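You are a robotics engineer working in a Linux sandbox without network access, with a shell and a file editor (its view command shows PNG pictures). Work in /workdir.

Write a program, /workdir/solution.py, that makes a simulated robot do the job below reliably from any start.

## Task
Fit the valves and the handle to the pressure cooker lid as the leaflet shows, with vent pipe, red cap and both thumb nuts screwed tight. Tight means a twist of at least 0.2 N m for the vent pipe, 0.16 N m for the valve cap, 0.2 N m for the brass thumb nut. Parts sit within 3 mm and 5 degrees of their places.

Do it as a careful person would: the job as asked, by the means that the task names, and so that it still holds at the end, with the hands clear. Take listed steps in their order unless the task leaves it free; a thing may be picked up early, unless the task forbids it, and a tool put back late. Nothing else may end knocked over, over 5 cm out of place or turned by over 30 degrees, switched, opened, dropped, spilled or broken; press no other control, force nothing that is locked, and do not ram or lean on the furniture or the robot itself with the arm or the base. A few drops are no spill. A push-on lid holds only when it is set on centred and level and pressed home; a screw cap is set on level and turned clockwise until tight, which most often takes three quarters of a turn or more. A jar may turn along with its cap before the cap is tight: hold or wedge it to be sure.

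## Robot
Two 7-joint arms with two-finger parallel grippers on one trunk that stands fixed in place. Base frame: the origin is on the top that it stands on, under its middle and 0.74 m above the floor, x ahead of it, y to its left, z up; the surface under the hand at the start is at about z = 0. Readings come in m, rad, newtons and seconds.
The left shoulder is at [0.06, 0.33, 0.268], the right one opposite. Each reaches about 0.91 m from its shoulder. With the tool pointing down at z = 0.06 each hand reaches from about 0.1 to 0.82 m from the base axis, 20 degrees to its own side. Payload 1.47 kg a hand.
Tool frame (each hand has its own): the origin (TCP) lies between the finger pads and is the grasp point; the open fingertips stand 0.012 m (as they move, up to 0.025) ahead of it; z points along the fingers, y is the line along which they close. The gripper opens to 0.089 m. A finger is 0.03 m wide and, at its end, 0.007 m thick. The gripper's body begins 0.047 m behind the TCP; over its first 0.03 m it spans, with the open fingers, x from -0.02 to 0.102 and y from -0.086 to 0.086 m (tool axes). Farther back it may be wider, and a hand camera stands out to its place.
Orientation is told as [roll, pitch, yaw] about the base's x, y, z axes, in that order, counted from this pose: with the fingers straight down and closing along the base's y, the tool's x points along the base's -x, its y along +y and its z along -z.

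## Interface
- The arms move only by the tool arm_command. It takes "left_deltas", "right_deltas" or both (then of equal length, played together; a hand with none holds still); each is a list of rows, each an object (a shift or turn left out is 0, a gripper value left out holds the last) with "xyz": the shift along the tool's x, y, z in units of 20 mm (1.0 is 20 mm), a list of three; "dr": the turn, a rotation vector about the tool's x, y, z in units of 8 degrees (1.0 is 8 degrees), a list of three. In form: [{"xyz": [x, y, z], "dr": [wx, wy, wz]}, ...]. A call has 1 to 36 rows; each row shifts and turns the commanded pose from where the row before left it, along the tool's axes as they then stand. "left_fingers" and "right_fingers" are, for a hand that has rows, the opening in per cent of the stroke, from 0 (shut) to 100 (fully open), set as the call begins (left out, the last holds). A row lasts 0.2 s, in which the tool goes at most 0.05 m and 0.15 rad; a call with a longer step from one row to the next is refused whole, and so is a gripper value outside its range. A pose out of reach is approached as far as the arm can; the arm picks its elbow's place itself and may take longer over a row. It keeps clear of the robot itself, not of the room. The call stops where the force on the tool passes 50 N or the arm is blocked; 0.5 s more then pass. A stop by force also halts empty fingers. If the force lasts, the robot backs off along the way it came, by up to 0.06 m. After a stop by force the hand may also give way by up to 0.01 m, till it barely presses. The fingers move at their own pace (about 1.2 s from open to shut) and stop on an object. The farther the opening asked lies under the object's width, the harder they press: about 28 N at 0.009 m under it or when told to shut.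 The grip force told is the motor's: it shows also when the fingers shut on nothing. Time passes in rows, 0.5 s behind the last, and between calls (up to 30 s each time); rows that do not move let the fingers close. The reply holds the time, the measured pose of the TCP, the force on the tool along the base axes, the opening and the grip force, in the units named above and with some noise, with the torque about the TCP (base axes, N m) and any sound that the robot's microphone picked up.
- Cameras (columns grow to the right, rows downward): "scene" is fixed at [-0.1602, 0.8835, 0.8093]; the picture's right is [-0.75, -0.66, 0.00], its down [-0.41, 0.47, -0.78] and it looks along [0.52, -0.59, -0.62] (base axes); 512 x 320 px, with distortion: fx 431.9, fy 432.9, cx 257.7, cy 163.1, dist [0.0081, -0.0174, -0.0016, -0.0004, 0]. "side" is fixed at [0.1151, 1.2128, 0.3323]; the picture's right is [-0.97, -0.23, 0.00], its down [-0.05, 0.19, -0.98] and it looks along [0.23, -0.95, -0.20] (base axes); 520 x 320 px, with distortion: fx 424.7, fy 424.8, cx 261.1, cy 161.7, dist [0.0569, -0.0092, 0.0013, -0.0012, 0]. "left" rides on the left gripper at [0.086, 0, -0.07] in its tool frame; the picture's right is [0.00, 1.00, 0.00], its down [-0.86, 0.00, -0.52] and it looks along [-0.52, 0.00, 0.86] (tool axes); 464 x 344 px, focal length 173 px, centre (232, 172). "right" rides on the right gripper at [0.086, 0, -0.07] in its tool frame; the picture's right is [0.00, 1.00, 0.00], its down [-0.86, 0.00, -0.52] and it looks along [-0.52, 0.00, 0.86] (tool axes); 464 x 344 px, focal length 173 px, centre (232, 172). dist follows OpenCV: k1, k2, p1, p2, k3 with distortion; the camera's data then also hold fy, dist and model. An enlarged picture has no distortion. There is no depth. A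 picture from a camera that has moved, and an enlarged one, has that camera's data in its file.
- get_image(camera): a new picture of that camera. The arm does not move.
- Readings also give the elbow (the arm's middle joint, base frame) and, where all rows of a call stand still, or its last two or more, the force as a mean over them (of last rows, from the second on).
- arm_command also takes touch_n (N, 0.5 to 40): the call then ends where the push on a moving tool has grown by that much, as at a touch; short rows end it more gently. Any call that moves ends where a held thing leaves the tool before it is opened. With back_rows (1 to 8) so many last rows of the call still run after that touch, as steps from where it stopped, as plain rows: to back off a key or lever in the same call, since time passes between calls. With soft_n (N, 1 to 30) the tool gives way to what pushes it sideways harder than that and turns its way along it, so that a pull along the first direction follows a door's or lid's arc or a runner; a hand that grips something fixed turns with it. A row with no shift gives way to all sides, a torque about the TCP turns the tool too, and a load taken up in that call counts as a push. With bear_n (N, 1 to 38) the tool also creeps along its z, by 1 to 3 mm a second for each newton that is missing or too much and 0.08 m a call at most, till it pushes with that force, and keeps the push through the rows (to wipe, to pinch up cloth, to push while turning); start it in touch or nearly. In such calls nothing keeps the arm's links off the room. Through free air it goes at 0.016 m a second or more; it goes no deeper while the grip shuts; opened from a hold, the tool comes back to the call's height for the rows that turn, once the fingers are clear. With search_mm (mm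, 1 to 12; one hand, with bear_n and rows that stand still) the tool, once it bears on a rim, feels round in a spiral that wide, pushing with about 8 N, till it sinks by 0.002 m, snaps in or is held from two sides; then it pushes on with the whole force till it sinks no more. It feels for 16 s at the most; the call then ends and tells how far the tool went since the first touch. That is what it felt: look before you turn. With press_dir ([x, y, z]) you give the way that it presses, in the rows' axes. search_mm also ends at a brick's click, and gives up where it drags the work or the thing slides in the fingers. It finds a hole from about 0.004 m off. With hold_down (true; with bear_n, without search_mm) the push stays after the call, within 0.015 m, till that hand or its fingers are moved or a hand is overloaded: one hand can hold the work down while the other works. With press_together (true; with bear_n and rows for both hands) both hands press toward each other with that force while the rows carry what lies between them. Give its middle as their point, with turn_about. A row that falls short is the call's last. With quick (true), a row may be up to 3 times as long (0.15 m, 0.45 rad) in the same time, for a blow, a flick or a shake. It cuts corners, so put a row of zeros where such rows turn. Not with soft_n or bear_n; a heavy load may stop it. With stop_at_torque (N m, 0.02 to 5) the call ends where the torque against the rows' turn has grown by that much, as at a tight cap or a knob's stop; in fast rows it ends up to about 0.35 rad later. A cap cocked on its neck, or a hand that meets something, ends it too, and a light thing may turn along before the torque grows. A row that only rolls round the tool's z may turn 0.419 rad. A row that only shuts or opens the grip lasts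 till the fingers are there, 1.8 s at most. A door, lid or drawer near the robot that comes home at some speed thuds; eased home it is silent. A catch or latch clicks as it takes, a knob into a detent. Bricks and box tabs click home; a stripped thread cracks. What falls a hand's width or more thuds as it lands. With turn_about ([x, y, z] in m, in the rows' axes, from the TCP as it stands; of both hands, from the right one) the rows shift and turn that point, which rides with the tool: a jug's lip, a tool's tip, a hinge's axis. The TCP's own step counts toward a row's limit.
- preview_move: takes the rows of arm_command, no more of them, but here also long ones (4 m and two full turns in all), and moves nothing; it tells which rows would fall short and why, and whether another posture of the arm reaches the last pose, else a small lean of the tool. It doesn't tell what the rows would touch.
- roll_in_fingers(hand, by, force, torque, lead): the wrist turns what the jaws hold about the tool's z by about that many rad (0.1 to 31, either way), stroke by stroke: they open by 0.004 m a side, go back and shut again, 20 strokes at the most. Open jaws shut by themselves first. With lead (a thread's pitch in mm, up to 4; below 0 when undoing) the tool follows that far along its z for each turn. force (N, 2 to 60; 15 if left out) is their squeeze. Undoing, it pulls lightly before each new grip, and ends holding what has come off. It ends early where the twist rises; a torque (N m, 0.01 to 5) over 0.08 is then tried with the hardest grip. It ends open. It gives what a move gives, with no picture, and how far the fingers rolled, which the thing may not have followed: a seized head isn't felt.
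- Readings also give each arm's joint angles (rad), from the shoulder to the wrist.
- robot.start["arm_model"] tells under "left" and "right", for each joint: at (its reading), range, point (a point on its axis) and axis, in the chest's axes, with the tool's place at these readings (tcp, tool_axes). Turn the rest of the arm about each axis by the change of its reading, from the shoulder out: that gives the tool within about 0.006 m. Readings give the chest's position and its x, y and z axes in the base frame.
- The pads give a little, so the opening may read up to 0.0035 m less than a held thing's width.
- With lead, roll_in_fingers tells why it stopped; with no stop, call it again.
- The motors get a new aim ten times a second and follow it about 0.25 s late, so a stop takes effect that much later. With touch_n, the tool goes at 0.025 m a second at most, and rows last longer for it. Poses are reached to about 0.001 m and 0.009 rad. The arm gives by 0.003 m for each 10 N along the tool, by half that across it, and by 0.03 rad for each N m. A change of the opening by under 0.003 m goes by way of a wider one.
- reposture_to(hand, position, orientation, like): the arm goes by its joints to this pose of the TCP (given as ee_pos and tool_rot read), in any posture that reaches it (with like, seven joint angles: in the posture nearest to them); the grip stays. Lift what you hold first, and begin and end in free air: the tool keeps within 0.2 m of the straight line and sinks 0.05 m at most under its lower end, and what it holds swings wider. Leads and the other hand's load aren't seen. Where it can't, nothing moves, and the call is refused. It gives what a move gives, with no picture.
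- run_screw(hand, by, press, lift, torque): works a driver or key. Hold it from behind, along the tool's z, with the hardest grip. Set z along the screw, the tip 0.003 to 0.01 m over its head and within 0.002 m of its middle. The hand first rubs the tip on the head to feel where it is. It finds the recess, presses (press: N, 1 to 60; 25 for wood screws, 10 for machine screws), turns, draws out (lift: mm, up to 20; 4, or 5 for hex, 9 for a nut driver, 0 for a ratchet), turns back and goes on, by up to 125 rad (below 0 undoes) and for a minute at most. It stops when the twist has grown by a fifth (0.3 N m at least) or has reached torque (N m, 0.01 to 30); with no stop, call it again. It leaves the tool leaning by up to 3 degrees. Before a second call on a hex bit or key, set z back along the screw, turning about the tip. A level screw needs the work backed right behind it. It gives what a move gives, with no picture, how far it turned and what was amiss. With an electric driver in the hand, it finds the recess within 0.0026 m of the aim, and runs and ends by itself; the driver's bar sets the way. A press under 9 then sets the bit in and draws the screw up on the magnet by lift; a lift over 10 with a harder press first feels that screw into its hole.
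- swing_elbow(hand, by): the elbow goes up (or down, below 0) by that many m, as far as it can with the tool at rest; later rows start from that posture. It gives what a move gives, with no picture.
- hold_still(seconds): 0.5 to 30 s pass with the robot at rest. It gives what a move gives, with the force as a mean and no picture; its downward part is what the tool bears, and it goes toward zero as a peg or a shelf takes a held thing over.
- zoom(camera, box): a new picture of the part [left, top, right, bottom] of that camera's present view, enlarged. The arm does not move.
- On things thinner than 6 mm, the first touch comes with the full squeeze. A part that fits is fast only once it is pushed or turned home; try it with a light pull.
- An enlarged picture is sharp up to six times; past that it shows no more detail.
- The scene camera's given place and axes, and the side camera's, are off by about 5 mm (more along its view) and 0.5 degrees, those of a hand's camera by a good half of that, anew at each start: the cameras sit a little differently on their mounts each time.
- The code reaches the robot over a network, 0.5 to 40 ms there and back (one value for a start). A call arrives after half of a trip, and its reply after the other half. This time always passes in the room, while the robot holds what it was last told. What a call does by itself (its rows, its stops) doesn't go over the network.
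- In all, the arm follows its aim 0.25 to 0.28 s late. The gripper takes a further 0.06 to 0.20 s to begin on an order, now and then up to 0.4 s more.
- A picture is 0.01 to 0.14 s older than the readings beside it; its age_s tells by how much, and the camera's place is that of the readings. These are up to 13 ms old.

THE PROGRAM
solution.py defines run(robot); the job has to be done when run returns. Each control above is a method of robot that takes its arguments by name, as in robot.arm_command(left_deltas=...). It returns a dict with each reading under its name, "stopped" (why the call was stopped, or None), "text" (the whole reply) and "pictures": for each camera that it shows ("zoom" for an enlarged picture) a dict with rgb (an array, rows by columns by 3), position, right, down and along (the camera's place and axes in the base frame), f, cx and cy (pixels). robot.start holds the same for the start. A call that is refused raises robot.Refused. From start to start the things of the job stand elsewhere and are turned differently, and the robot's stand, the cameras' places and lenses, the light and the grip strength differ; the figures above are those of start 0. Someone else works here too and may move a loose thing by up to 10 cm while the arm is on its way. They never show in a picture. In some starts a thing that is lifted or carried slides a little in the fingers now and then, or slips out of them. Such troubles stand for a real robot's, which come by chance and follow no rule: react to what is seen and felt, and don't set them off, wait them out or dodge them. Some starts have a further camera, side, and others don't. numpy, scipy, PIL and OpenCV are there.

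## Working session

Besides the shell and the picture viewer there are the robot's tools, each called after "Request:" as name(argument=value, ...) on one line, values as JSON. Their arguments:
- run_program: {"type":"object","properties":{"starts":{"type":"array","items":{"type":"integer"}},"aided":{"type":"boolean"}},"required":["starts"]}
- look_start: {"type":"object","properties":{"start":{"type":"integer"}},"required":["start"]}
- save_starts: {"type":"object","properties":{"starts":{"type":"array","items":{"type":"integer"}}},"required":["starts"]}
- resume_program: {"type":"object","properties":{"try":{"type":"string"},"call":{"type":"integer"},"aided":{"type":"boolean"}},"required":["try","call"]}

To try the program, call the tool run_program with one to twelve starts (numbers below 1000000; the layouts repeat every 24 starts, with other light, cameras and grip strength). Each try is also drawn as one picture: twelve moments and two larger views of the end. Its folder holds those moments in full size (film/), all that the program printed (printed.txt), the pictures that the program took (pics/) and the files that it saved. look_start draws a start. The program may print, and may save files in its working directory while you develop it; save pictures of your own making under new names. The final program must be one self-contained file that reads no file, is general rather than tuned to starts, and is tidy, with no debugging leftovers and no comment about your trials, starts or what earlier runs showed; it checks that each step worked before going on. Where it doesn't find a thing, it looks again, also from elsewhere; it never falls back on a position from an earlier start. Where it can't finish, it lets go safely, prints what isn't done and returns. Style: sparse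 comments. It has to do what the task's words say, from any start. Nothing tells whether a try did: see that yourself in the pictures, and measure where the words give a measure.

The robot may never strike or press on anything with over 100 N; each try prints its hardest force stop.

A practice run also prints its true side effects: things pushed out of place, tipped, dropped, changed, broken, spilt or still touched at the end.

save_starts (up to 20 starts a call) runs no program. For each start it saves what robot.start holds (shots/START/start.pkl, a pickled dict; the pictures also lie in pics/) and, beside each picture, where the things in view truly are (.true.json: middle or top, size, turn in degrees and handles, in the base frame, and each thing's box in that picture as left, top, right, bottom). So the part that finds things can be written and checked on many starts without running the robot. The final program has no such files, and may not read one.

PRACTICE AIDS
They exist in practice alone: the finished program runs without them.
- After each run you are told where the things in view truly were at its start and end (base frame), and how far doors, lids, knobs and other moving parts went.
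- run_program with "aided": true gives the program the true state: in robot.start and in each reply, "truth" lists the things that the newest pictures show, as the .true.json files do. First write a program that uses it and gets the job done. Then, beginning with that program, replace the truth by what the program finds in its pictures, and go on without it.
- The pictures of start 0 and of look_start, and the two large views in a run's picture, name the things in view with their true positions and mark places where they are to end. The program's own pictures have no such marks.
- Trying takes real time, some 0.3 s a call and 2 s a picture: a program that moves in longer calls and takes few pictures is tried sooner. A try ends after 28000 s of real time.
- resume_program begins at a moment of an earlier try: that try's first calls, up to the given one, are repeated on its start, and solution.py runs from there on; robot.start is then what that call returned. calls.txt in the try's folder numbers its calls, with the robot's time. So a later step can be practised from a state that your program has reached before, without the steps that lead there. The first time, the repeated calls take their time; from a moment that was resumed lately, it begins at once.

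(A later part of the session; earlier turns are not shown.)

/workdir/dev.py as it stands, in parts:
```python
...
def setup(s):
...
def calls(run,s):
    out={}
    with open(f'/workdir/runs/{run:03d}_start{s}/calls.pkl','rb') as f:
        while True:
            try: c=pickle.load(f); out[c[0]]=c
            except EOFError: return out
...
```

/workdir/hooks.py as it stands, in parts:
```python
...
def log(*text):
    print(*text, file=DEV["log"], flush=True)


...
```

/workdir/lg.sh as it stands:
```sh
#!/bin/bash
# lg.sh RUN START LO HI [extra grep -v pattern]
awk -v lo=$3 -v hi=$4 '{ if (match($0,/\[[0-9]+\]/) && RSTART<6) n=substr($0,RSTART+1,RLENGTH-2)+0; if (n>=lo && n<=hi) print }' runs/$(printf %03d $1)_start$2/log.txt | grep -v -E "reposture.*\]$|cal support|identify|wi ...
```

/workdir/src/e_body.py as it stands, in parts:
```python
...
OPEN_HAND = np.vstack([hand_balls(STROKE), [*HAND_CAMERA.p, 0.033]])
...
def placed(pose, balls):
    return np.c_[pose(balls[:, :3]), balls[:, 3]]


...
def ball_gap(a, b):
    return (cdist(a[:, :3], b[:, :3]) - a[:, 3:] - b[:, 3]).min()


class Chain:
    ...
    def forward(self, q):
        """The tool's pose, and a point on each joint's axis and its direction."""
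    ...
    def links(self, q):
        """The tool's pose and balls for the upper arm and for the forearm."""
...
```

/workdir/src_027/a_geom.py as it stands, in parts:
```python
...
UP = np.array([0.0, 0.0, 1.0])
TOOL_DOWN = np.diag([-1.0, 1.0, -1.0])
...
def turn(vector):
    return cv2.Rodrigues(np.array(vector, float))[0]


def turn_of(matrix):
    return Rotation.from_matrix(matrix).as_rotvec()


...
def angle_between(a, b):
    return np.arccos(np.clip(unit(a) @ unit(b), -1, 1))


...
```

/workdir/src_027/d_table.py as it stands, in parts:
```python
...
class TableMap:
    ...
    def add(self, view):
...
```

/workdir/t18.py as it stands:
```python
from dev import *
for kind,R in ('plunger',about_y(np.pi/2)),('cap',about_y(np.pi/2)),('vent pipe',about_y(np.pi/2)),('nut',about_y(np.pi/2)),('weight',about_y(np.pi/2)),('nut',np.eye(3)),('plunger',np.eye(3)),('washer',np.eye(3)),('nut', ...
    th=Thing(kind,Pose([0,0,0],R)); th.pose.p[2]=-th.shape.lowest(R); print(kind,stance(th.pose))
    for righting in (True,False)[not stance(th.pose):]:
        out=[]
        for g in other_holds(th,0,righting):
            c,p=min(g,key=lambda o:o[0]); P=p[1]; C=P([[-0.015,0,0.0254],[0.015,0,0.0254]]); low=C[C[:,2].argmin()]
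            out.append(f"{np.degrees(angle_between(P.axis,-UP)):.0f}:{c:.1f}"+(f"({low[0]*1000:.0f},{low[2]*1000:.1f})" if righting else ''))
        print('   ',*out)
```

```bash
cd /workdir && cat > t20.py <<'E'
from dev import *
import re
room,arms=setup(0); A={a.side:a for a in arms}
def feats(arm,a,b):
    Q=np.linspace(a,b,40); P=[arm.chain.forward(q)[0] for q in Q]
    tot=turn_of(P[0].R.T@P[-1].R); 
    off=max(np.linalg.norm(turn_of((P[0].R@turn(tot*t)).T@x.R)) for t,x in zip(np.linspace(0,1,40),P))
    g=[]
    for q,x in zip(Q,P):
        _,u,f=arm.chain.links(q); g.append(ball_gap(placed(x,OPEN_HAND[-1:]),f))
    e=Rotation.from_matrix(P[-1].R@TOOL_DOWN).as_euler('xyz')
    return np.degrees(np.linalg.norm(tot)),np.degrees(off),min(g)*1000,np.abs(b-a).max(),np.linalg.norm(b-a),*e, np.degrees(max(angle_between(x.axis,-UP) for x in P))
seen=set();R=[];O=[]
for f in sorted(glob.glob('runs/029_*/log.txt')):
    for l in open(f):
        if 'REFUSED' in l:
            qs=[np.array(x.split(),float) for x in re.findall(r'q=\[([^\]]*)\]',l)]
            k=(tuple(qs[0]),tuple(qs[1]))
            if k in seen: continue
            seen.add(k); side=l.split()[2]
            R.append((*feats(A[side],*qs[:2]),*qs[0][4:],*qs[1][4:]))
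for s in 48,50,52,57,60,64,65,68:
    C=calls(29,s); prev=None
    for n in sorted(C):
        side,control,args,r=C[n][-4:]
        if control=='reposture_to' and prev is not None:
            a,b=np.array(prev[side+'_joint angles']),np.array(r[side+'_joint angles'])
            if np.abs(b-a).max()>1.3:
                f=feats(A[side],a,b)
                if f[-1]>25 and f[0]>130: O.append((*f,*a[4:],*b[4:],r[side+'_finger_force']>5,np.abs(b-args['like']).max()))
        prev=r
np.set_printoptions(precision=1,linewidth=200)
print(np.array(sorted(R)));print(np.array(sorted(O)))
E
python3 t20.py | cut -c1-190
```

```text
[[ 96.1 179.3 118.1   2.5   3.2   0.   -0.7  -0.3  43.3  -0.    1.    1.6  -1.8   0.3  -0.9]
 [103.9  38.  102.9   2.8   3.6  -0.    0.8  -2.6  54.5   1.2   0.8  -0.5  -1.    1.1   2.3]
 [120.  177.7 108.3   3.1   3.8  -0.   -0.7  -1.6  55.3   0.7   1.3  -2.5   2.4   0.2   0.6]
 [122.9   6.5 119.6   1.2   1.9  -0.   -0.7  -1.6  59.7   1.2   0.8  -0.5   2.4   0.2   0.6]
 [129.1 179.2 102.3   3.3   3.6   0.   -0.7   0.8  49.5  -1.    1.1   2.4  -2.1   0.2  -0.9]
 [144.9   2.9 119.6   1.2   1.8   0.   -0.7   0.8  56.2  -1.1   0.8   0.4  -2.1   0.2  -0.9]
 [146.7  15.2 102.    3.    3.1   0.    0.9  -2.6  50.   -0.6   1.2  -0.5  -1.    1.1   2.5]
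 [147.6   7.6 107.3   3.8   4.1   0.   -0.7  -1.8  47.6  -1.9   0.1   2.    1.9   0.3   0.8]
 [147.9 177.  102.9   3.2   3.4   0.   -0.7  -0.3  48.   -1.1   1.    2.3  -1.8   0.3  -0.9]
 [148.1 177.8 109.7   3.1   3.4   0.    0.9   0.8  50.3   2.4   0.1   0.7   1.3   0.9  -2.4]
 [148.9 177.7 108.8   3.5   3.6  -0.   -0.7   1.8  48.4   0.7   1.4  -2.4   1.3   0.6   1. ]
 [149.1  12.6 110.3   2.7   2.8   0.   -0.7   2.1  47.9   1.    1.   -2.4   0.3   1.4   0.3]
 [149.7  68.6 105.7   4.4   5.   -0.    0.8   3.1  48.6   0.7   1.5  -2.3  -1.3   0.8   2.1]
 [154.9 176.3 109.4   3.4   3.5  -0.    0.9   0.8  50.3   1.9   0.2   1.    1.3   0.9  -2.4]
 [157.1  11.3 102.1   3.    3.1   0.    0.9  -2.4  49.9  -0.6   1.2  -0.5  -1.3   0.9   2.4]
 [158.6   8.1 112.9   2.7   2.8  -0.   -0.7   1.8  47.8   1.1   1.   -2.2   0.5   1.3   0.4]
 [158.6 176.  113.1   3.2   3.3   0.   -0.7   0.3  47.9   1.5   0.6  -2.2   2.    0.1   0.9]
 [158.9 176.2 110.9   3.2   3.3   0.   -0.7  -1.8  47.8   1.3   0.8  -2.3   1.9   0.3   0.8]
 [159.7 175.7 109.2   3.3   3.3   0.   -0.7  -2.4  48.5   1.    1.   -2.4   1.2   0.8   0.9]
 [162.6 175.6 109.7   3.4   3.5  -0.    0.9   0.8  50.    1.6   0.4   1.    1.3   0.9  -2.4]
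 [169.4   6.  102.1   3.1   3.1  -0.   -0.7   0.8  48.3  -0.8   1.2   2.5  -0.7   1.1  -0.6]
 [169.5   5.3 102.    3.    3.1   0.   -0.7   0.8  48.   -0.8   1.2   2.5  -0.7   1.1  -0.6]
 [179.3   2.6 109.9   2.9   3.   -0.   -0.7  -2.9  48.4   1.    1.1  -2.4   0.6   1.2   0.6]]
[[133.8  11.8 119.6   1.5   2.   -0.   -0.    2.8  41.8  -1.1   0.8  -0.9   0.    1.2   0.7   0.    0.1]
 [136.9  18.5 106.8   2.8   3.   -0.    0.9  -2.4  50.2   0.2   1.6   0.2   0.8   1.2  -2.5   1.    0. ]
 [138.7  18.8 112.1   2.7   3.1  -0.   -0.7   3.1  48.    0.9   1.1  -2.3   0.3   1.8   0.4   1.    0. ]
 [138.8  27.1 110.7   3.6   3.8  -0.    0.8  -1.8  48.   -0.    0.8   1.2   1.    1.   -2.4   0.    0. ]
 [139.   26.3 112.9   3.5   3.7  -0.    0.8  -1.8  48.1   0.    1.    1.3   1.1   1.   -2.2   0.    0. ]
 [139.   27.5 109.3   3.6   3.8   0.    0.8  -2.4  47.8  -0.    0.8   1.2   1.    1.   -2.4   0.    0.1]
 [139.3  25.5 112.8   3.4   3.6   0.    0.8  -2.1  47.9   0.    0.9   1.2   1.    1.1  -2.2   0.    0. ]
 [139.8  15.3 119.6   2.2   2.4   0.   -0.7  -2.9  42.2  -0.    1.5  -1.6   0.6   1.2   0.6   1.    0.1]
 [141.3  17.  107.2   2.8   2.9  -0.    0.9   1.8  49.8   0.3   1.5   0.3   0.9   1.2  -2.5   1.    0. ]
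 [143.7   5.8 119.6   1.4   1.9  -0.   -0.7   0.8  40.    0.    1.5   0.7  -0.6   1.3  -0.8   0.    0. ]
 [144.   14.6 107.5   2.5   2.8   0.    0.9  -1.6  49.9   0.1   1.7   0.1   0.8   1.2  -2.5   1.    0. ]
 [148.3 177.1 102.4   3.    3.1   0.   -0.7   2.   39.8   0.    0.8   2.3  -0.6   1.2  -0.6   0.    0. ]
 [148.6  15.8 102.3   3.    3.1   0.    0.9  -2.4  49.9  -0.5   1.6  -0.6  -1.    1.2   2.4   1.    0. ]
 [148.8  14.9 106.7   3.    3.1  -0.    0.9  -2.4  50.    0.4   1.5   0.5   0.8   1.2  -2.5   1.    0. ]
 [148.9  17.1 102.3   3.    3.4  -0.    0.9   2.9  50.1  -0.5   1.6  -0.6  -1.2   1.    2.4   1.    0. ]
 [149.5   7.  119.6   1.3   1.8  -0.   -0.7  -2.4  40.3   0.    0.7  -0.4   1.1   0.7   1.    0.    0.1]
 [150.7  16.4 102.1   3.2   3.6   0.    0.9   1.   49.8  -0.5   1.7  -0.7  -0.9   1.1   2.5   1.    0. ]
 [151.  177.2 102.4   3.    3.1  -0.   -0.7   2.1  40.1   0.    0.8   2.3  -0.6   1.2  -0.6   0.    0. ]
 [152.4 177.9 102.5   4.9   5.    0.    0.8  -2.6  48.1   0.    0.8  -2.5  -1.    1.1   2.3   0.    0. ]
 [152.7 179.5 102.    4.8   4.9   0.    0.8  -2.6  48.   -0.    0.7  -2.3  -0.8   1.2   2.5   0.    0. ]
 [152.7 179.5 102.    4.8   4.9  -0.    0.8  -2.6  48.1  -0.    0.7  -2.3  -0.8   1.2   2.5   0.    0. ]
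 [152.7 175.9 102.1   4.8   5.   -0.    0.8  -2.1  47.9   0.    0.9   2.6   1.1   1.   -2.2   0.    0. ]
 [152.8 177.1 102.9   4.9   5.    0.    0.8  -2.6  48.1   0.    0.8  -2.6  -1.1   1.    2.3   0.    0. ]
 [152.8 176.4 102.3   4.8   4.9  -0.    0.8   2.1  47.7   0.    0.8   2.4   1.1   1.   -2.4   0.    0. ]
 [152.8 176.7 102.3   4.8   5.    0.    0.8   2.1  47.9   0.    0.8   2.4   1.    1.   -2.4   0.    0.1]
 [156.5 176.3 115.1   2.9   3.1  -0.    0.    0.3  41.6   0.7   1.3   0.9  -0.    1.2  -2.1   0.    0.1]
 [156.6  15.6 114.8   2.5   2.9  -0.   -0.    1.7  42.2   0.3   1.8   0.4   0.    1.1  -2.1   0.    0. ]
 [156.7  14.7 119.6   1.8   2.3   0.   -0.    1.7  44.9   1.8   0.3   0.9   0.    1.1  -0.    0.    0.2]
 [156.7  14.6 119.6   1.8   2.2   0.    0.    1.7  44.8   1.8   0.3   0.9   0.    1.1  -0.    0.    0.2]
 [157.2  10.3 119.6   1.5   2.3   0.    0.   -2.8  41.8  -1.2   0.7  -0.9   0.2   1.2   0.5   0.    0. ]
 [159.   10.6 114.6   2.9   3.1  -0.   -0.7   1.8  48.1   1.    1.1  -2.1   0.6   1.6   0.8   1.    0. ]
 [159.4  14.8 114.4   2.6   2.8   0.   -0.7  -3.   40.   -0.    1.   -2.1   0.3   1.7   0.4   0.    0. ]
 [160.2   6.2 104.    1.8   2.4   0.   -0.7   1.2  39.9   0.    1.1   0.4   0.9   0.    2.2   0.    0. ]
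 [160.4  11.3 102.1   3.1   3.3   0.    0.9  -2.6  49.8  -0.6   1.5  -0.7  -0.9   1.1   2.4   1.    0. ]
 [160.4   7.1 119.6   1.6   2.2  -0.   -0.7   0.5  40.3   0.    1.5   0.7  -0.7   1.2  -0.9   0.    0. ]
 [161.1 175.6 105.2   2.7   2.8  -0.    0.   -0.7  41.6  -0.6   1.3  -0.6  -0.    1.1   2.1   0.    0.2]
 [161.1  11.  102.1   3.2   3.4  -0.    0.9   1.   49.9  -0.5   1.5  -0.7  -0.8   1.2   2.5   1.    0.1]
 [161.6 175.6 105.2   2.7   2.8  -0.    0.   -0.7  41.8  -0.6   1.3  -0.6  -0.    1.1   2.1   0.    0.2]
 [163.  178.7 102.2   3.3   3.5  -0.   -0.7  -2.8  40.1   0.    0.9   2.6  -0.5   1.6  -0.7   0.    0. ]
 [166.   33.4 102.8   4.2   4.4   0.    0.8  -3.1  48.2  -0.    1.1  -1.9  -1.3   0.9   2.3   0.    0. ]
 [166.3 178.4 102.    4.7   4.8  -0.    0.   -0.   50.   -1.    1.1   2.5  -0.    0.8  -2.2   0.    0. ]
 [167.1 176.9 117.8   2.5   2.8  -0.   -0.7   0.8  42.    0.    0.8   1.6  -1.3   0.7  -0.9   1.    0. ]
 [168.6 177.1 114.9   2.8   2.9   0.   -0.7   2.9  40.1  -0.    0.9  -2.1   0.6   1.3   0.7   0.    0. ]
 [169.9   7.7 108.7   3.3   3.5  -0.    0.9  -1.6  50.1   0.6   1.6   0.9   0.8   1.3  -2.4   1.    0. ]
 [170.7  12.3 119.6   1.7   2.5  -0.   -0.   -2.8  42.3  -1.5   0.6  -0.9   0.2   1.2   0.5   0.    0. ]
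 [178.3 179.6 118.3   2.2   2.5   0.   -0.7   0.8  41.9   0.    1.5   1.6  -0.7   1.1  -0.6   1.    0. ]
 [178.4 179.6 118.3   2.1   2.5   0.   -0.7   0.8  42.    0.    1.5   1.6  -0.7   1.1  -0.6   1.    0. ]
 [178.5 178.7 105.9   4.2   4.4   0.    0.8   1.3  48.   -0.    1.    1.6   0.6   1.4  -2.6   1.    0. ]
 [179.2   5.2 107.5   3.2   3.2  -0.    0.9  -0.3  50.1   0.6   1.3   0.7   0.7   1.4  -2.5   1.    0.1]]
```

```bash
cd /workdir && cat > t21.py <<'E'
from dev import *
import re
room,arms=setup(0); A={a.side:a for a in arms}
def feats(arm,a,b):
    Q=np.linspace(a,b,40); P=[arm.chain.forward(q)[0] for q in Q]
    g=np.array([x.R[2] for x in P]); 
    a0=np.degrees([angle_between(x,g[0]) for x in g]); a1=np.degrees([angle_between(x,g[-1]) for x in g])
    tilt=np.degrees([angle_between(x.axis,-UP) for x in P])
    p=np.array([x.p for x in P]); sink=(min(p[0,2],p[-1,2])-p[:,2].min())*1000
    ax=np.array([x.axis for x in P]); 
    side=np.degrees(np.abs(np.arcsin(g[:,1])).max())
    return a0[-1],a0.max(),np.minimum(a0,a1).max(),(a0+a1).max()-a0[-1],tilt.min(),tilt.max(),side,sink,np.degrees(angle_between(ax[0],ax[-1])),b[3],b[5]
seen=set();R=[];O=[]
for f in sorted(glob.glob('runs/029_*/log.txt')):
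    for l in open(f):
        if 'REFUSED' in l:
            qs=[np.array(x.split(),float) for x in re.findall(r'q=\[([^\]]*)\]',l)]
            k=(tuple(qs[0]),tuple(qs[1]))
            if k in seen: continue
            seen.add(k); side=l.split()[2]
            R.append(feats(A[side],*qs[:2]))
for s in 48,50,52,57,60,64,65,68:
    C=calls(29,s); prev=None
    for n in sorted(C):
        side,control,args,r=C[n][-4:]
        if control=='reposture_to' and prev is not None:
            a,b=np.array(prev[side+'_joint angles']),np.array(r[side+'_joint angles'])
            if np.abs(b-a).max()>1.0 and r[side+'_finger_force']>5:
                f=feats(A[side],a,b)
                if f[5]>25 and f[3]>12: O.append((*f,np.abs(b-args['like']).max(),r['t']-prev['t']))
        prev=r
np.set_printoptions(precision=1,linewidth=200)
print(np.array(sorted(R,key=lambda r:r[3])));print(np.array(sorted(O,key=lambda r:r[3])))
E
python3 t21.py | cut -c1-190
```

```text
[[ 89.7  89.7  48.8   9.4  23.3  47.6  24.    0.   31.6   2.5   0.3]
 [ 71.   71.   41.7  12.7  42.1  56.2  54.6   0.   37.2   2.2   0.2]
 [ 75.   75.   43.7  13.3  42.6  59.7  58.6   0.   19.8   2.5   0.2]
 [ 89.9  89.9  57.5  27.6  41.8  47.8  42.8   1.6  22.2   2.2   1.3]
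 [ 90.1  90.1  58.3  28.3  42.   47.9  43.3   1.1  31.9   2.2   1.4]
 [ 90.8  90.8  59.5  29.2  42.3  48.5  45.1   0.   22.3   2.4   0.8]
 [ 90.9  90.9  59.9  29.3  42.5  48.4  45.1   0.    5.9   2.2   1.2]
 [ 90.   90.   59.3  29.3  42.   48.   45.    0.   11.1   2.7   1.1]
 [ 90.4  90.4  59.6  29.8  40.5  50.   45.1   0.   34.4   2.4   1.1]
 [ 90.6  90.7  59.5  30.1  42.1  48.4  45.5   0.   32.5   2.2   0.6]
 [ 90.4  90.4  59.6  30.2  40.5  49.9  45.2   0.   24.8   2.5   0.9]
 [ 90.3  90.4  59.9  30.3  42.   48.3  45.2   0.   12.6   2.7   1.1]
 [ 90.   90.   59.3  30.3  40.   50.   45.1   0.   19.7   2.4   0.9]
 [ 89.9  90.   60.   31.3  42.1  47.8  46.1   0.   21.9   2.5   0.3]
 [ 89.5  89.7  60.2  31.4  41.6  47.9  46.    0.   22.1   2.2   0.1]
 [ 90.3  90.3  60.1  32.2  40.1  50.3  46.4   0.   26.1   2.4   0.9]
 [ 89.8  90.3  60.2  33.3  42.2  48.   47.5   0.   32.    2.4   0.3]
 [ 90.1  90.1  61.2  34.4  39.8  50.3  48.9   0.   33.9   2.4   0.9]
 [ 90.2  91.2  61.4  35.2  42.1  49.5  49.3   0.   51.3   2.2   0.2]
 [ 90.3  93.   65.8  42.6  42.6  55.3  55.3   0.   60.1   2.5   0.2]
 [ 42.4  43.4  40.8  49.8   0.1  43.3  38.1   0.   42.2   2.4   0.3]
 [ 55.4  64.8  54.5  55.1   4.9  54.5  50.9   2.   94.8   1.9   1.1]
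 [  0.6  67.8  67.5 134.7  18.9  48.6  30.8  52.7  92.6   2.4   0.8]]
[[89.9 89.9 50.8 12.4 27.4 47.9 27.6 33.3 81.5  0.9  1.8  0.   3.6]
 [61.5 61.5 36.5 12.8 12.9 48.  21.7  9.9 56.4  2.   1.   0.7  3.2]
 [66.2 66.2 38.7 13.  25.4 47.9 35.2  0.  48.5  2.4  0.7  0.1  3.2]
 [89.8 89.8 51.4 13.6 28.6 50.  29.1  0.  85.1  2.1  1.3  0.   3. ]
 [90.3 90.3 51.9 13.6 28.1 50.2 28.7 32.3 86.   2.4  0.9  0.1  7.9]
 [89.7 89.7 51.  14.8 29.5 50.  30.1 32.  89.2  2.2  1.2  0.   4. ]
 [50.7 50.7 32.7 15.2  0.2 50.7 47.9  0.  50.5  2.2  0.9  0.   2.7]
 [89.8 89.8 51.7 15.6 30.7 50.  31.3 30.1 89.   2.2  1.2  0.   3.7]
 [54.4 54.4 34.3 15.8  0.1 54.4 51.   0.  54.5  2.2  0.8  0.   3.5]
 [89.9 89.9 52.9 16.3 31.7 47.9 32.  24.3 81.5  0.8  1.9  0.   3.5]
 [89.8 89.8 52.8 18.3 33.6 47.7 34.  19.2 86.   1.5  1.6  0.   3.9]
 [89.6 89.6 54.1 19.4 34.5 48.  35.1 17.2 86.   1.2  1.7  0.   4. ]
 [42.1 42.1 29.6 21.1  0.1 42.2 22.8  0.  42.3  2.2  1.2  0.1  3.5]
 [89.9 89.9 56.6 23.3 37.2 49.9 38.8 11.3 69.2  1.9  1.1  0.   4.4]
 [89.9 89.9 55.8 23.7 38.5 47.9 39.5  4.5 75.2  1.4  1.7  0.   4.3]
 [89.9 89.9 55.9 24.3 39.  47.8 39.7  8.1 75.8  1.9  1.5  0.   4.1]
 [41.8 41.8 31.  24.6  0.2 42.  24.9  0.  42.2  2.7  1.1  0.   3.6]
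 [41.9 41.9 31.1 24.8  0.1 41.9 24.9  0.  41.9  2.7  1.1  0.   3.6]
 [90.  90.  57.  26.2 39.6 49.9 41.6  5.2 66.6  2.1  1.2  0.   4.5]
 [90.  90.  58.5 27.2 39.8 49.9 42.5  3.7 37.2  2.1  1.2  0.   4.6]
 [89.6 89.6 58.2 27.6 41.1 47.8 42.8  0.6 59.9  1.4  1.7  0.   4.2]
 [90.2 90.2 58.2 29.  40.  50.2 44.3  0.7 43.9  2.2  1.2  0.   4.8]
 [89.9 89.9 58.4 29.  41.9 47.9 44.1  0.  50.9  1.6  1.6  0.   4.4]
 [89.8 89.8 58.6 29.4 40.  49.8 44.2  0.  39.9  2.2  1.2  0.   4.7]
 [35.9 35.9 27.3 29.5  1.5 42.  24.4  0.  48.2  3.   0.7  0.   4.1]
 [90.  90.  58.9 29.9 41.6 48.7 44.7  0.  60.4  1.1  1.8  0.   4. ]
 [90.1 90.1 58.9 29.9 42.1 48.  45.   0.  41.6  1.   1.8  0.   4.4]
 [90.  90.  59.  30.1 39.9 50.1 45.1  0.2 10.1  1.8  1.4  0.1  5.3]
 [90.  90.  60.  30.4 40.1 50.  45.2  0.  32.6  2.2  1.2  0.   5. ]
 [89.9 90.  58.9 30.5 41.8 48.1 45.5  0.  21.5  1.   1.6  0.   4.5]
 [89.8 89.8 60.  31.2 41.8 48.2 46.1  0.  51.3  1.3  1.6  0.   4.3]
 [89.8 89.8 59.5 31.3 39.9 49.9 45.6  0.  33.4  2.   1.2  0.   4.7]
 [90.1 90.1 60.1 31.4 39.9 50.1 46.2  0.  14.2  2.   1.3  0.   4.9]
 [89.9 89.9 60.2 31.5 40.  49.9 46.   0.  21.6  2.1  1.2  0.1  5.1]
 [90.  90.  60.6 31.6 40.3 49.8 46.1  0.  22.1  2.1  1.1  0.   5.2]
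 [89.9 89.9 60.9 32.6 40.  50.1 47.1  0.  32.5  2.3  1.   0.   4.8]
 [90.2 90.2 60.2 32.8 40.4 49.8 47.1  0.  31.3  2.3  1.1  0.   5. ]
 [66.6 68.9 48.9 33.5 19.7 48.3 26.6  0.  66.8  1.9  1.3  0.   4. ]
 [89.9 92.5 62.6 36.2 40.1 55.1 49.7  0.  71.5  2.3  0.5  0.   5. ]
 [48.1 48.1 36.6 37.2  0.2 48.  31.2  0.  47.8  1.8  1.4  0.   6.6]]
```

```bash
cd /workdir && W=200 ./lg.sh 29 57 211 300 | head -70
```

```text
 [211] t=318 l {} p=[386.79 266.59 101.34] w=19.4 F=[-0.3, 1.0, 0.0]
 [211] ===== step=right plunger real=462
 [226] examine plunger merit=1.08 d=[-1.09 0.5 0. ] axis=[-0.4 -0.91 -0. ] views=2
 [226] examine 
 [226] plan side=right cost=5.14 place=[0.36 0.06 0. ]
 [228] t=350 r {'right_fingers': 32.3} p=[398.18 273.77 100.29] w=28.3 F=[0.3, 0.5, 0.7]
 [229] t=353 r {'touch_n': 5} p=[398.88 274.37 49.79] w=28.3 F=[-0.6, -0.1, 0.3]
 [231] take plunger support=0.8 d=[ 0.13 -0.83 0. ] p=[404.38 285.12 6.4 ]
 [232] t=355 r {} p=[399.66 272.69 44.67] w=28.3 F=[0.0, -0.3, -0.7]
 [233] t=356 r {'touch_n': 4} p=[398.76 273.49 30.87] w=28.3 F=[0.2, 0.3, 0.1]
 [234] t=358 r {'touch_n': 2} p=[399.26 271.89 28.47] w=28.3 F=[-0.4, -1.2, -0.1] STOP5 touch
 truth {' plunger': ([404, 286, 7], 90)}
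 [235] t=359 r {'right_fingers': 0.0} p=[397.96 271.99 28.47] w=12.8 F=[-0.8, -0.4, 0.4]
 truth {' plunger': ([405, 286, 7], 90)}
 [237] load support=0.77 free=[0 1] d=[ 0.53 -0.25 -0.44] tilt=[ 0. -0. 0.]
 truth {' plunger': ([405, 287, 75], 90)}
 [238] t=361 r {} p=[397.62 272.89 97.2 ] w=12.8 F=[-0.2, -0.2, 0.1]
 truth {' plunger': ([264, 210, 65], 55)}
 truth {' plunger': ([361, 59, 156], 1)}
 truth {' plunger': ([361, 60, 80], 1)}
 [243] load support=0.69 free=[0 1] d=[ 0.51 -0.03 0. ] tilt=[-0. -0. -0.]
 [243] load support=0.71 free=[0 1 2 4] d=[-1.12 -0.04 1.64] tilt=[-0. -0.93 -0. ]
 truth {' plunger': ([362, 59, 26], 1)}
 [244] t=371 r {'touch_n': 4} p=[339.21 65.27 41.23] w=12.8 F=[-0.1, -0.9, -0.6]
 truth {' plunger': ([361, 59, 13], 2)}
 [245] t=374 r {'touch_n': 2} p=[338.01 65.57 27.63] w=12.8 F=[-1.3, 0.2, -0.2] STOP16 touch
 truth {' plunger': ([361, 59, 11], 0)}
 [246] t=376 r {'right_fingers': 22.2} p=[337.91 65.57 27.73] w=19.6 F=[-0.7, -1.1, 1.0]
 [247] t=377 r {} p=[337.91 65.07 97.63] w=19.6 F=[-0.8, 0.3, -1.3]
 [258] examine plunger merit=1.17 d=[ 1.59 -1. -0.03] axis=[0. 0. 1.] views=2
 [258] examine 
 [258] plan side=left cost=0.0 place=direct
 [260] t=404 l {'left_fingers': 32.3} p=[361.17 58.66 107.83] w=28.3 F=[-0.3, -0.1, -0.5]
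 truth {' plunger': ([437, 42, 11], 180)}
 [261] t=406 l {'touch_n': 5} p=[361.37 59.46 56.83] w=28.3 F=[-0.3, -0.1, 1.0]
 [263] take plunger support=0.0 d=[ 0.46 -1.1 0. ] p=[361.54 57.98 11.45]
 [263] SETBACK why=the plunger is not where it was
 [268] lid rim=0.97 support=0.88 p=[ 416.08 -147.12 0. ] yaw=132.26
 [278] examine plunger merit=1.06 d=[0.12 0.13 0. ] axis=[-0. -0. -1.] views=2
 [278] examine 
 [278] SETBACK why=no way to take hold of the plunger
 [281] lid rim=0.96 support=0.91 p=[ 415.97 -148.24 0. ] yaw=131.55
 [293] examine plunger merit=1.02 d=[-0.42 0.51 -0. ] axis=[ 0. -0. -1.] views=2
 [293] examine 
 [293] SETBACK why=no way to take hold of the plunger
 [294] t=516 l {} p=[398.54 -42.92 170.97] w=28.3 F=[0.1, 0.5, 0.4]
```

```bash
cd /workdir && W=200 ./lg.sh 29 60 365 392 | head -40; grep -E "identify|wide" runs/029_start60/log.txt | awk -F'[][]' '$2>388 && $2<533' | cut -c1-130 | head -50
```

```text
 [365] t=598 l {} p=[179.92 -99.29 108.7 ] w=19.5 F=[-0.4, 0.2, 1.1]
 [365] ===== step=topple vent pipe real=845
 [373] examine vent pipe merit=1.23 d=[-0.3 -0.3 0. ] axis=[-0. 0. 1.] views=2
 [373] examine 
 [375] t=613 r {'right_fingers': 47.8} p=[ 596.64 -259.26 98.6 ] w=42.8 F=[0.2, -0.4, -0.3]
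 [376] t=615 r {'touch_n': 5} p=[ 595.64 -259.66 75.4 ] w=42.8 F=[-0.1, 0.3, 0.2]
 [378] take vent pipe support=0.85 d=[0.18 0.02 0. ] p=[ 598.1 -252.67 19.65]
 [379] t=617 r {} p=[ 596.92 -259.71 68.86] w=42.8 F=[0.7, 0.1, 0.3]
 [380] t=619 r {'touch_n': 4} p=[ 595.52 -259.91 29.26] w=42.8 F=[0.6, -0.2, -0.9]
 [381] t=620 r {} p=[ 596.72 -259.41 29.46] w=42.8 F=[0.4, 0.4, 1.0]
 [382] t=622 r {'touch_n': 2} p=[ 596.02 -259.91 27.56] w=42.8 F=[-0.9, 0.6, 0.4] STOP5 touch
 truth {'ent pipe': ([597, -252, 20], 0)}
 [383] t=623 r {'right_fingers': 0.0} p=[ 595.72 -259.61 28.06] w=26.0 F=[0.9, -0.9, 1.4]
 [385] load support=0.84 free=[0 1] d=[0.44 0.13 0.49] tilt=[-0. 0. -0.]
 truth {'ent pipe': ([597, -252, 89], 0)}
 [386] t=626 r {} p=[ 595.58 -259.18 97.65] w=26.0 F=[0.7, 0.7, -1.1]
 truth {'ent pipe': ([542, -338, 10], 114)}
 [387] t=629 r reposture {} p=[ 528.08 -349.88 82.55] w=0.0 F=[0.3, -4.3, 0.4] stopped (right hand): the held thing left the tool; the commanded pose is now the measured one
 [388] SETBACK why=the vent pipe has slipped
 [389] t=632 r {'right_fingers': 7.8} p=[ 529.18 -344.18 83.75] w=7.8 F=[0.2, 0.0, 0.0]
 [398] wide side=right p=[ 0.51 -0.43  0.24]
 [399] identify vent pipe merit=0.5 p=[ 319.31 -177.31   56.15] axis=[ 0. -0.  1.]
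 [400] identify vent pipe merit=0.64 p=[ 342.34 -175.36   49.8 ] axis=[0.67 0.74 0.  ]
 [401] identify vent pipe merit=0.59 p=[375.08 -69.1   49.8 ] axis=[0.72 0.69 0.  ]
 [402] identify vent pipe merit=0.76 p=[ 546.35 -338.04   23.39] axis=[ 0.02 -0.41  0.91]
 [405] wide side=right p=[ 0.52 -0.31  0.24]
 [406] identify vent pipe merit=0.83 p=[ 543.48 -333.07   23.55] axis=[-0.32 -0.33  0.89]
 [409] identify vent pipe merit=0.77 p=[ 545.78 -325.21   23.44] axis=[-0.29  0.31  0.9 ]
 [412] identify vent pipe merit=0.77 p=[ 545.63 -325.81   23.41] axis=[-0.26  0.32  0.91]
 [415] identify vent pipe merit=0.49 p=[ 285.65 -102.46   49.8 ] axis=[0.51 0.86 0.  ]
 [418] identify vent pipe merit=0.53 p=[419.32 -77.12  49.8 ] axis=[-0.24 -0.97  0.  ]
 [421] identify vent pipe merit=0.37 p=[ 302.67 -183.74   56.15] axis=[-0. -0.  1.]
 [424] wide side=right p=[ 0.51 -0.42  0.24]
 [425] identify vent pipe merit=0.5 p=[ 322.43 -162.61   49.8 ] axis=[-0.49  0.87 -0.  ]
 [426] identify vent pipe merit=0.31 p=[ 467.85 -226.27   56.15] axis=[-0.  0.  1.]
 [427] identify vent pipe merit=0.83 p=[ 542.56 -341.57   13.3 ] axis=[-0.26 -0.97  0.  ]
 [430] wide side=right p=[ 0.52 -0.32  0.24]
 [431] identify vent pipe merit=0.06 p=[ 177.5  -106.99   19.65] axis=[0. 0. 1.]
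 [432] identify vent pipe merit=0.56 p=[ 309.77 -196.26   49.8 ] axis=[-0.45 -0.89  0.  ]
 [433] identify vent pipe merit=0.4 p=[ 361.22 -270.94   56.15] axis=[-0.  0.  1.]
 [434] identify vent pipe merit=0.74 p=[ 549.05 -324.6    23.5 ] axis=[0.3  0.32 0.9 ]
 [437] wide side=left p=[0.14 0.   0.24]
 [441] wide side=right p=[ 0.51 -0.69  0.24]
 [445] identify vent pipe merit=0.72 p=[ 556.89 -331.3    23.42] axis=[ 0.42 -0.01  0.91]
 [448] identify vent pipe merit=0.67 p=[ 556.5  -332.64   23.42] axis=[ 0.3  -0.29  0.91]
 [451] identify vent pipe merit=0.37 p=[ 275.2  -132.12   59.97] axis=[ 0.31 -0.3   0.9 ]
 [454] identify vent pipe merit=0.44 p=[ 285.56 -142.09   60.17] axis=[0.5  0.04 0.86]
 [458] identify vent pipe merit=0.5 p=[ 315.47 -267.21   49.8 ] axis=[ 0.69 -0.72 -0.  ]
 [461] identify vent pipe merit=0.51 p=[ 468.92 -229.11   49.8 ] axis=[-0.8  0.6  0. ]
 [464] identify vent pipe merit=0.17 p=[162.97 -99.74  13.3 ] axis=[-0.7   0.71  0.  ]
 [467] wide side=right p=[ 0.51 -0.44  0.24]
 [468] identify vent pipe merit=0.61 p=[ 451.23 -235.02   49.8 ] axis=[-0.99 -0.15  0.  ]
 [469] identify vent pipe merit=0.9 p=[ 542.74 -341.72   13.3 ] axis=[-0.25 -0.97 -0.  ]
 [472] wide side=left p=[ 0.12 -0.    0.24]
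 [475] wide side=right p=[ 0.55 -0.65  0.24]
 [478] wide side=left p=[0.44 0.07 0.24]
 [479] identify vent pipe merit=0.53 p=[111.39 194.16  23.63] axis=[ 0.48 -0.01  0.88]
 [480] identify vent pipe merit=0.53 p=[346.28 -27.97  56.15] axis=[ 0. -0.  1.]
 [484] wide side=right p=[ 0.64 -0.3   0.24]
 [485] identify vent pipe merit=0.71 p=[ 548.79 -325.76   23.31] axis=[0.24 0.32 0.92]
 [486] identify vent pipe merit=0.17 p=[1030.18 -418.63   23.72] axis=[ 0.38 -0.38  0.84]
 [490] wide side=right p=[ 0.36 -0.68  0.24]
 [495] wide side=left p=[-0.03  0.13  0.24]
 [499] wide side=right p=[ 0.59 -0.1   0.24]
 [500] identify vent pipe merit=0.89 p=[ 541.5  -340.38   12.19] axis=[-0.47 -0.87 -0.16]
 [505] wide side=left p=[0.5  0.19 0.24]
 [509] wide side=right p=[ 0.27 -0.25  0.24]
 [512] identify vent pipe merit=0.74 p=[ 548.98 -324.78   23.17] axis=[0.03 0.37 0.93]
 [515] identify vent pipe merit=0.72 p=[ 550.   -325.05   23.33] axis=[0.3  0.27 0.92]
 [518] identify vent pipe merit=0.67 p=[ 547.75 -323.3    23.31] axis=[0.01 0.4  0.92]
```

```bash
cd /workdir && W=170 ./lg.sh 29 52 402 434 | grep -v "^ truth.*plunger" | tail -22; W=170 ./lg.sh 29 52 478 494 | tail -16;  W=170 ./lg.sh 29 65 412 428 | tail -18
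```

```text
 [402] t=607 l {} p=[ 168.17 -121.96 101.84] w=32.0 F=[0.3, -0.1, 0.0]
 [402] ===== step=right nut real=856
 [418] examine nut merit=1.18 d=[ 0.48 -0.66 -0. ] axis=[0. 0. 1.] views=2
 [418] examine 
 [418] plan side=right cost=0.01 place=direct
 [420] t=638 r {'right_fingers': 46.4} p=[312.53 -19.78 100.35] w=40.8 F=[-0.2, -0.5, 0.4]
 [421] t=641 r {'touch_n': 5} p=[313.53 -20.58 47.75] w=40.8 F=[-0.2, -0.1, 0.0]
 [423] take nut support=0.83 d=[ 0.18 0.18 -0. ] p=[313.79 -20.14 7.45]
 [424] t=643 r {} p=[313.66 -20.46 41.66] w=40.8 F=[0.5, 0.2, 0.1]
 [425] t=644 r {'touch_n': 4} p=[314.86 -20.96 29.36] w=40.8 F=[-0.6, 0.2, 0.3]
 [426] t=645 r {} p=[313.56 -19.86 30.66] w=40.8 F=[-1.4, -0.5, -0.6]
 [427] t=646 r {'right_fingers': 0.0} p=[313.66 -19.96 30.56] w=26.0 F=[-0.1, -1.0, 0.6]
 [429] load support=0.9 free=[0 1] d=[-0.39 0.28 -0. ] tilt=[-0. 0. -0.]
 truth {'humb nut': ([315, -19, 8], 0)}
 [430] t=649 r {} p=[313.77 -18.29 100.14] w=15.0 F=[0.3, -0.1, -0.2]
 [431] SETBACK why=the nut has slipped
 [432] t=652 r {'right_fingers': 7.8} p=[313.77 -18.29 100.24] w=8.1 F=[0.4, 1.1, 0.2]
 [481] t=750 r {'right_fingers': 46.4} p=[314.97 -18.59 99.94] w=40.8 F=[0.4, 0.4, 0.5]
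 [482] t=753 r {'touch_n': 5} p=[316.47 -19.69 47.04] w=40.8 F=[0.0, 0.2, -0.9]
 [484] take nut support=0.9 d=[-0.58 -0.21 -0. ] p=[314.91 -19.18 7.45]
 [485] t=755 r {} p=[313.48 -19.75 41.53] w=40.8 F=[0.6, -0.6, 0.7]
 [486] t=756 r {} p=[315.48 -18.85 41.73] w=40.8 F=[0.9, 0.1, -0.7]
 [487] t=757 r {'touch_n': 4} p=[313.98 -18.85 29.63] w=40.8 F=[0.1, -0.2, -0.3]
 [488] t=758 r {} p=[314.98 -19.45 29.93] w=40.8 F=[0.2, -0.2, -0.4]
 truth {'humb nut': ([316, -19, 8], 0)}
 [489] t=759 r {'right_fingers': 0.0} p=[314.98 -19.45 29.93] w=24.7 F=[-0.3, 0.1, 0.4]
 [491] load support=0.91 free=[0 1] d=[-0.21 0.36 -0. ] tilt=[ 0. 0. -0.]
 [492] t=761 r {} p=[314.6 -19.65 99.72] w=18.1 F=[0.7, -0.8, 0.2]
 [493] SETBACK why=the nut has slipped
 [494] t=764 r {'right_fingers': 8.0} p=[314.5 -19.65 99.42] w=8.0 F=[0.2, -0.5, 0.4]
 [412] examine vent pipe merit=0.96 d=[-0.21 -0.38 0. ] axis=[ 0.86 -0.52 0. ] views=2
 [412] examine 
 [412] plan side=right cost=4.67 place=[ 0.38 -0.64 0. ]
 [414] t=662 r {'right_fingers': 47.8} p=[ 357.45 -534.49 100.31] w=42.9 F=[0.4, -0.4, 0.8]
 [415] t=665 r {'touch_n': 5} p=[ 358.05 -533.69 62.91] w=42.9 F=[0.9, -0.1, 0.9]
 [417] take vent pipe support=0.75 d=[-0.26 0.01 0. ] p=[ 353.74 -531.52 13.3 ]
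 [418] t=666 r {} p=[ 358.22 -533.97 57.09] w=42.9 F=[0.4, 1.0, -1.0]
 [419] t=668 r {'touch_n': 4} p=[ 359.22 -534.57 30.49] w=42.9 F=[-0.3, 0.8, 1.0]
 [420] t=669 r {} p=[ 357.22 -534.77 30.59] w=42.9 F=[0.2, -0.4, 0.1]
 [421] t=670 r {} p=[ 357.22 -533.67 30.59] w=42.9 F=[0.3, 0.2, 0.8]
 truth {'ent pipe': ([355, -533, 13], 90)}
 [422] t=671 r {'right_fingers': 0.0} p=[ 357.72 -534.47 30.59] w=26.7 F=[0.0, -0.3, -0.1]
 [424] load support=0.71 free=[0 1] d=[-0.08 0.1 0.07] tilt=[-0. -0. -0.]
 truth {'ent pipe': ([356, -528, 14], 87)}
 [425] t=674 r {} p=[ 357.14 -532.94 100.53] w=0.0 F=[0.1, 0.6, 1.4]
 [426] SETBACK why=the vent pipe has slipped
 [427] t=676 r {'right_fingers': 7.8} p=[ 357.24 -533.04 100.33] w=8.0 F=[0.1, 0.0, -0.2]
```

```bash
cd /workdir && sed -i "s/('nut',about_y(np.pi)):/('nut',about_y(np.pi)),('plunger',about_y(np.pi)),('vent pipe',about_y(np.radians(114))),('cap',about_y(np.pi)),('weight',about_y(np.pi)),('vent pipe',np.eye(3)):/" t18.py && python3 t18.py
```

```text
plunger 1
    50:4.6(16,1.4) 40:4.6(20,1.2)
    36:4.2 24:3.4 12:2.5 0:1.4 12:2.5 24:3.4 36:4.2 48:4.6 36:4.2 24:3.4 12:2.5 0:1.4 12:2.5 24:3.4 36:4.2 48:4.5 0:3.5
cap 1
    50:5.9(29,1.0) 50:3.8(16,1.0) 40:3.5(20,1.3)
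    36:3.1 24:2.1 12:1.0 0:0.5 12:1.0 24:2.1 36:3.1 48:5.8 48:3.8 36:3.1 24:2.1 12:1.0 0:0.5 12:1.0 24:2.1 36:3.1 48:3.6 0:3.5
vent pipe 1
    50:4.9(16,1.1) 40:4.7(20,1.4)
    36:2.3 24:1.6 12:0.7 0:0.0 12:0.7 24:1.6 36:2.3 48:4.9 36:2.3 24:1.6 12:0.7 0:0.0 12:0.7 24:1.6 36:2.3 48:2.8 0:3.5
nut 1
    50:4.7(16,1.5) 40:4.4(20,1.3)
    36:2.3 24:1.7 12:0.7 0:0.0 12:0.7 24:1.7 36:2.3 48:4.7 36:2.3 24:1.7 12:0.7 0:0.0 12:0.7 24:1.7 36:2.3 48:2.8 0:3.5
weight 1
    50:5.7(23,1.0) 50:3.7(16,1.0) 40:3.3(20,0.7)
    36:2.0 24:1.2 12:0.5 0:0.1 12:0.5 24:1.2 36:2.0 48:5.4 48:3.7 36:2.0 24:1.2 12:0.5 0:0.1 12:0.5 24:1.2 36:2.0 48:2.5 0:3.5
nut 0
    36:2.7 24:2.4 12:1.9 0:0.8 12:1.9 24:2.4 36:2.7 48:3.0
plunger 0
    36:1.6 24:1.1 12:0.5 0:0.0 12:0.5 24:1.1 36:1.6 48:1.9
washer 0
   
nut 2
    50:4.5(0,1.2) 40:4.8(-2,1.5)
    48:4.7 36:3.8 24:3.5 12:3.0 12:3.0 24:3.5 36:3.8 48:4.7 36:3.8 24:3.5 12:3.0 0:2.0 12:3.0 24:3.5 36:3.8
plunger 2
   
    36:3.5 24:3.1 12:2.6 12:2.6 24:3.1 36:3.5 36:3.5 24:3.1 12:2.6 0:1.6 12:2.6 24:3.1 36:3.5
vent pipe 1
   
    12:0.6 0:0.0 12:0.4 24:1.0 36:1.8 48:2.3 48:2.3 36:1.8 24:1.0 12:0.4 0:0.0 12:0.6 24:1.3 0:3.5
cap 2
    50:5.3(11,1.3) 50:2.3(1,1.3) 40:2.2(-1,1.1)
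    48:2.3 36:2.0 24:1.7 12:1.3 12:1.3 24:1.7 36:2.0 48:5.0 48:2.3 36:2.0 24:1.7 12:1.3 0:0.9 12:1.3 24:1.7 36:2.0 48:5.0
weight 2
    50:4.7(7,0.9) 50:1.8(-2,6.4) 40:1.5(1,6.1)
    48:1.7 36:1.4 24:1.1 12:0.7 12:0.7 24:1.1 36:1.4 48:4.6 48:1.7 36:1.4 24:1.1 12:0.7 0:0.3 12:0.7 24:1.1 36:1.4 48:4.6
vent pipe 0
    36:3.5 24:3.1 12:2.5 0:1.6 12:2.5 24:3.1 36:3.5 48:3.7
```

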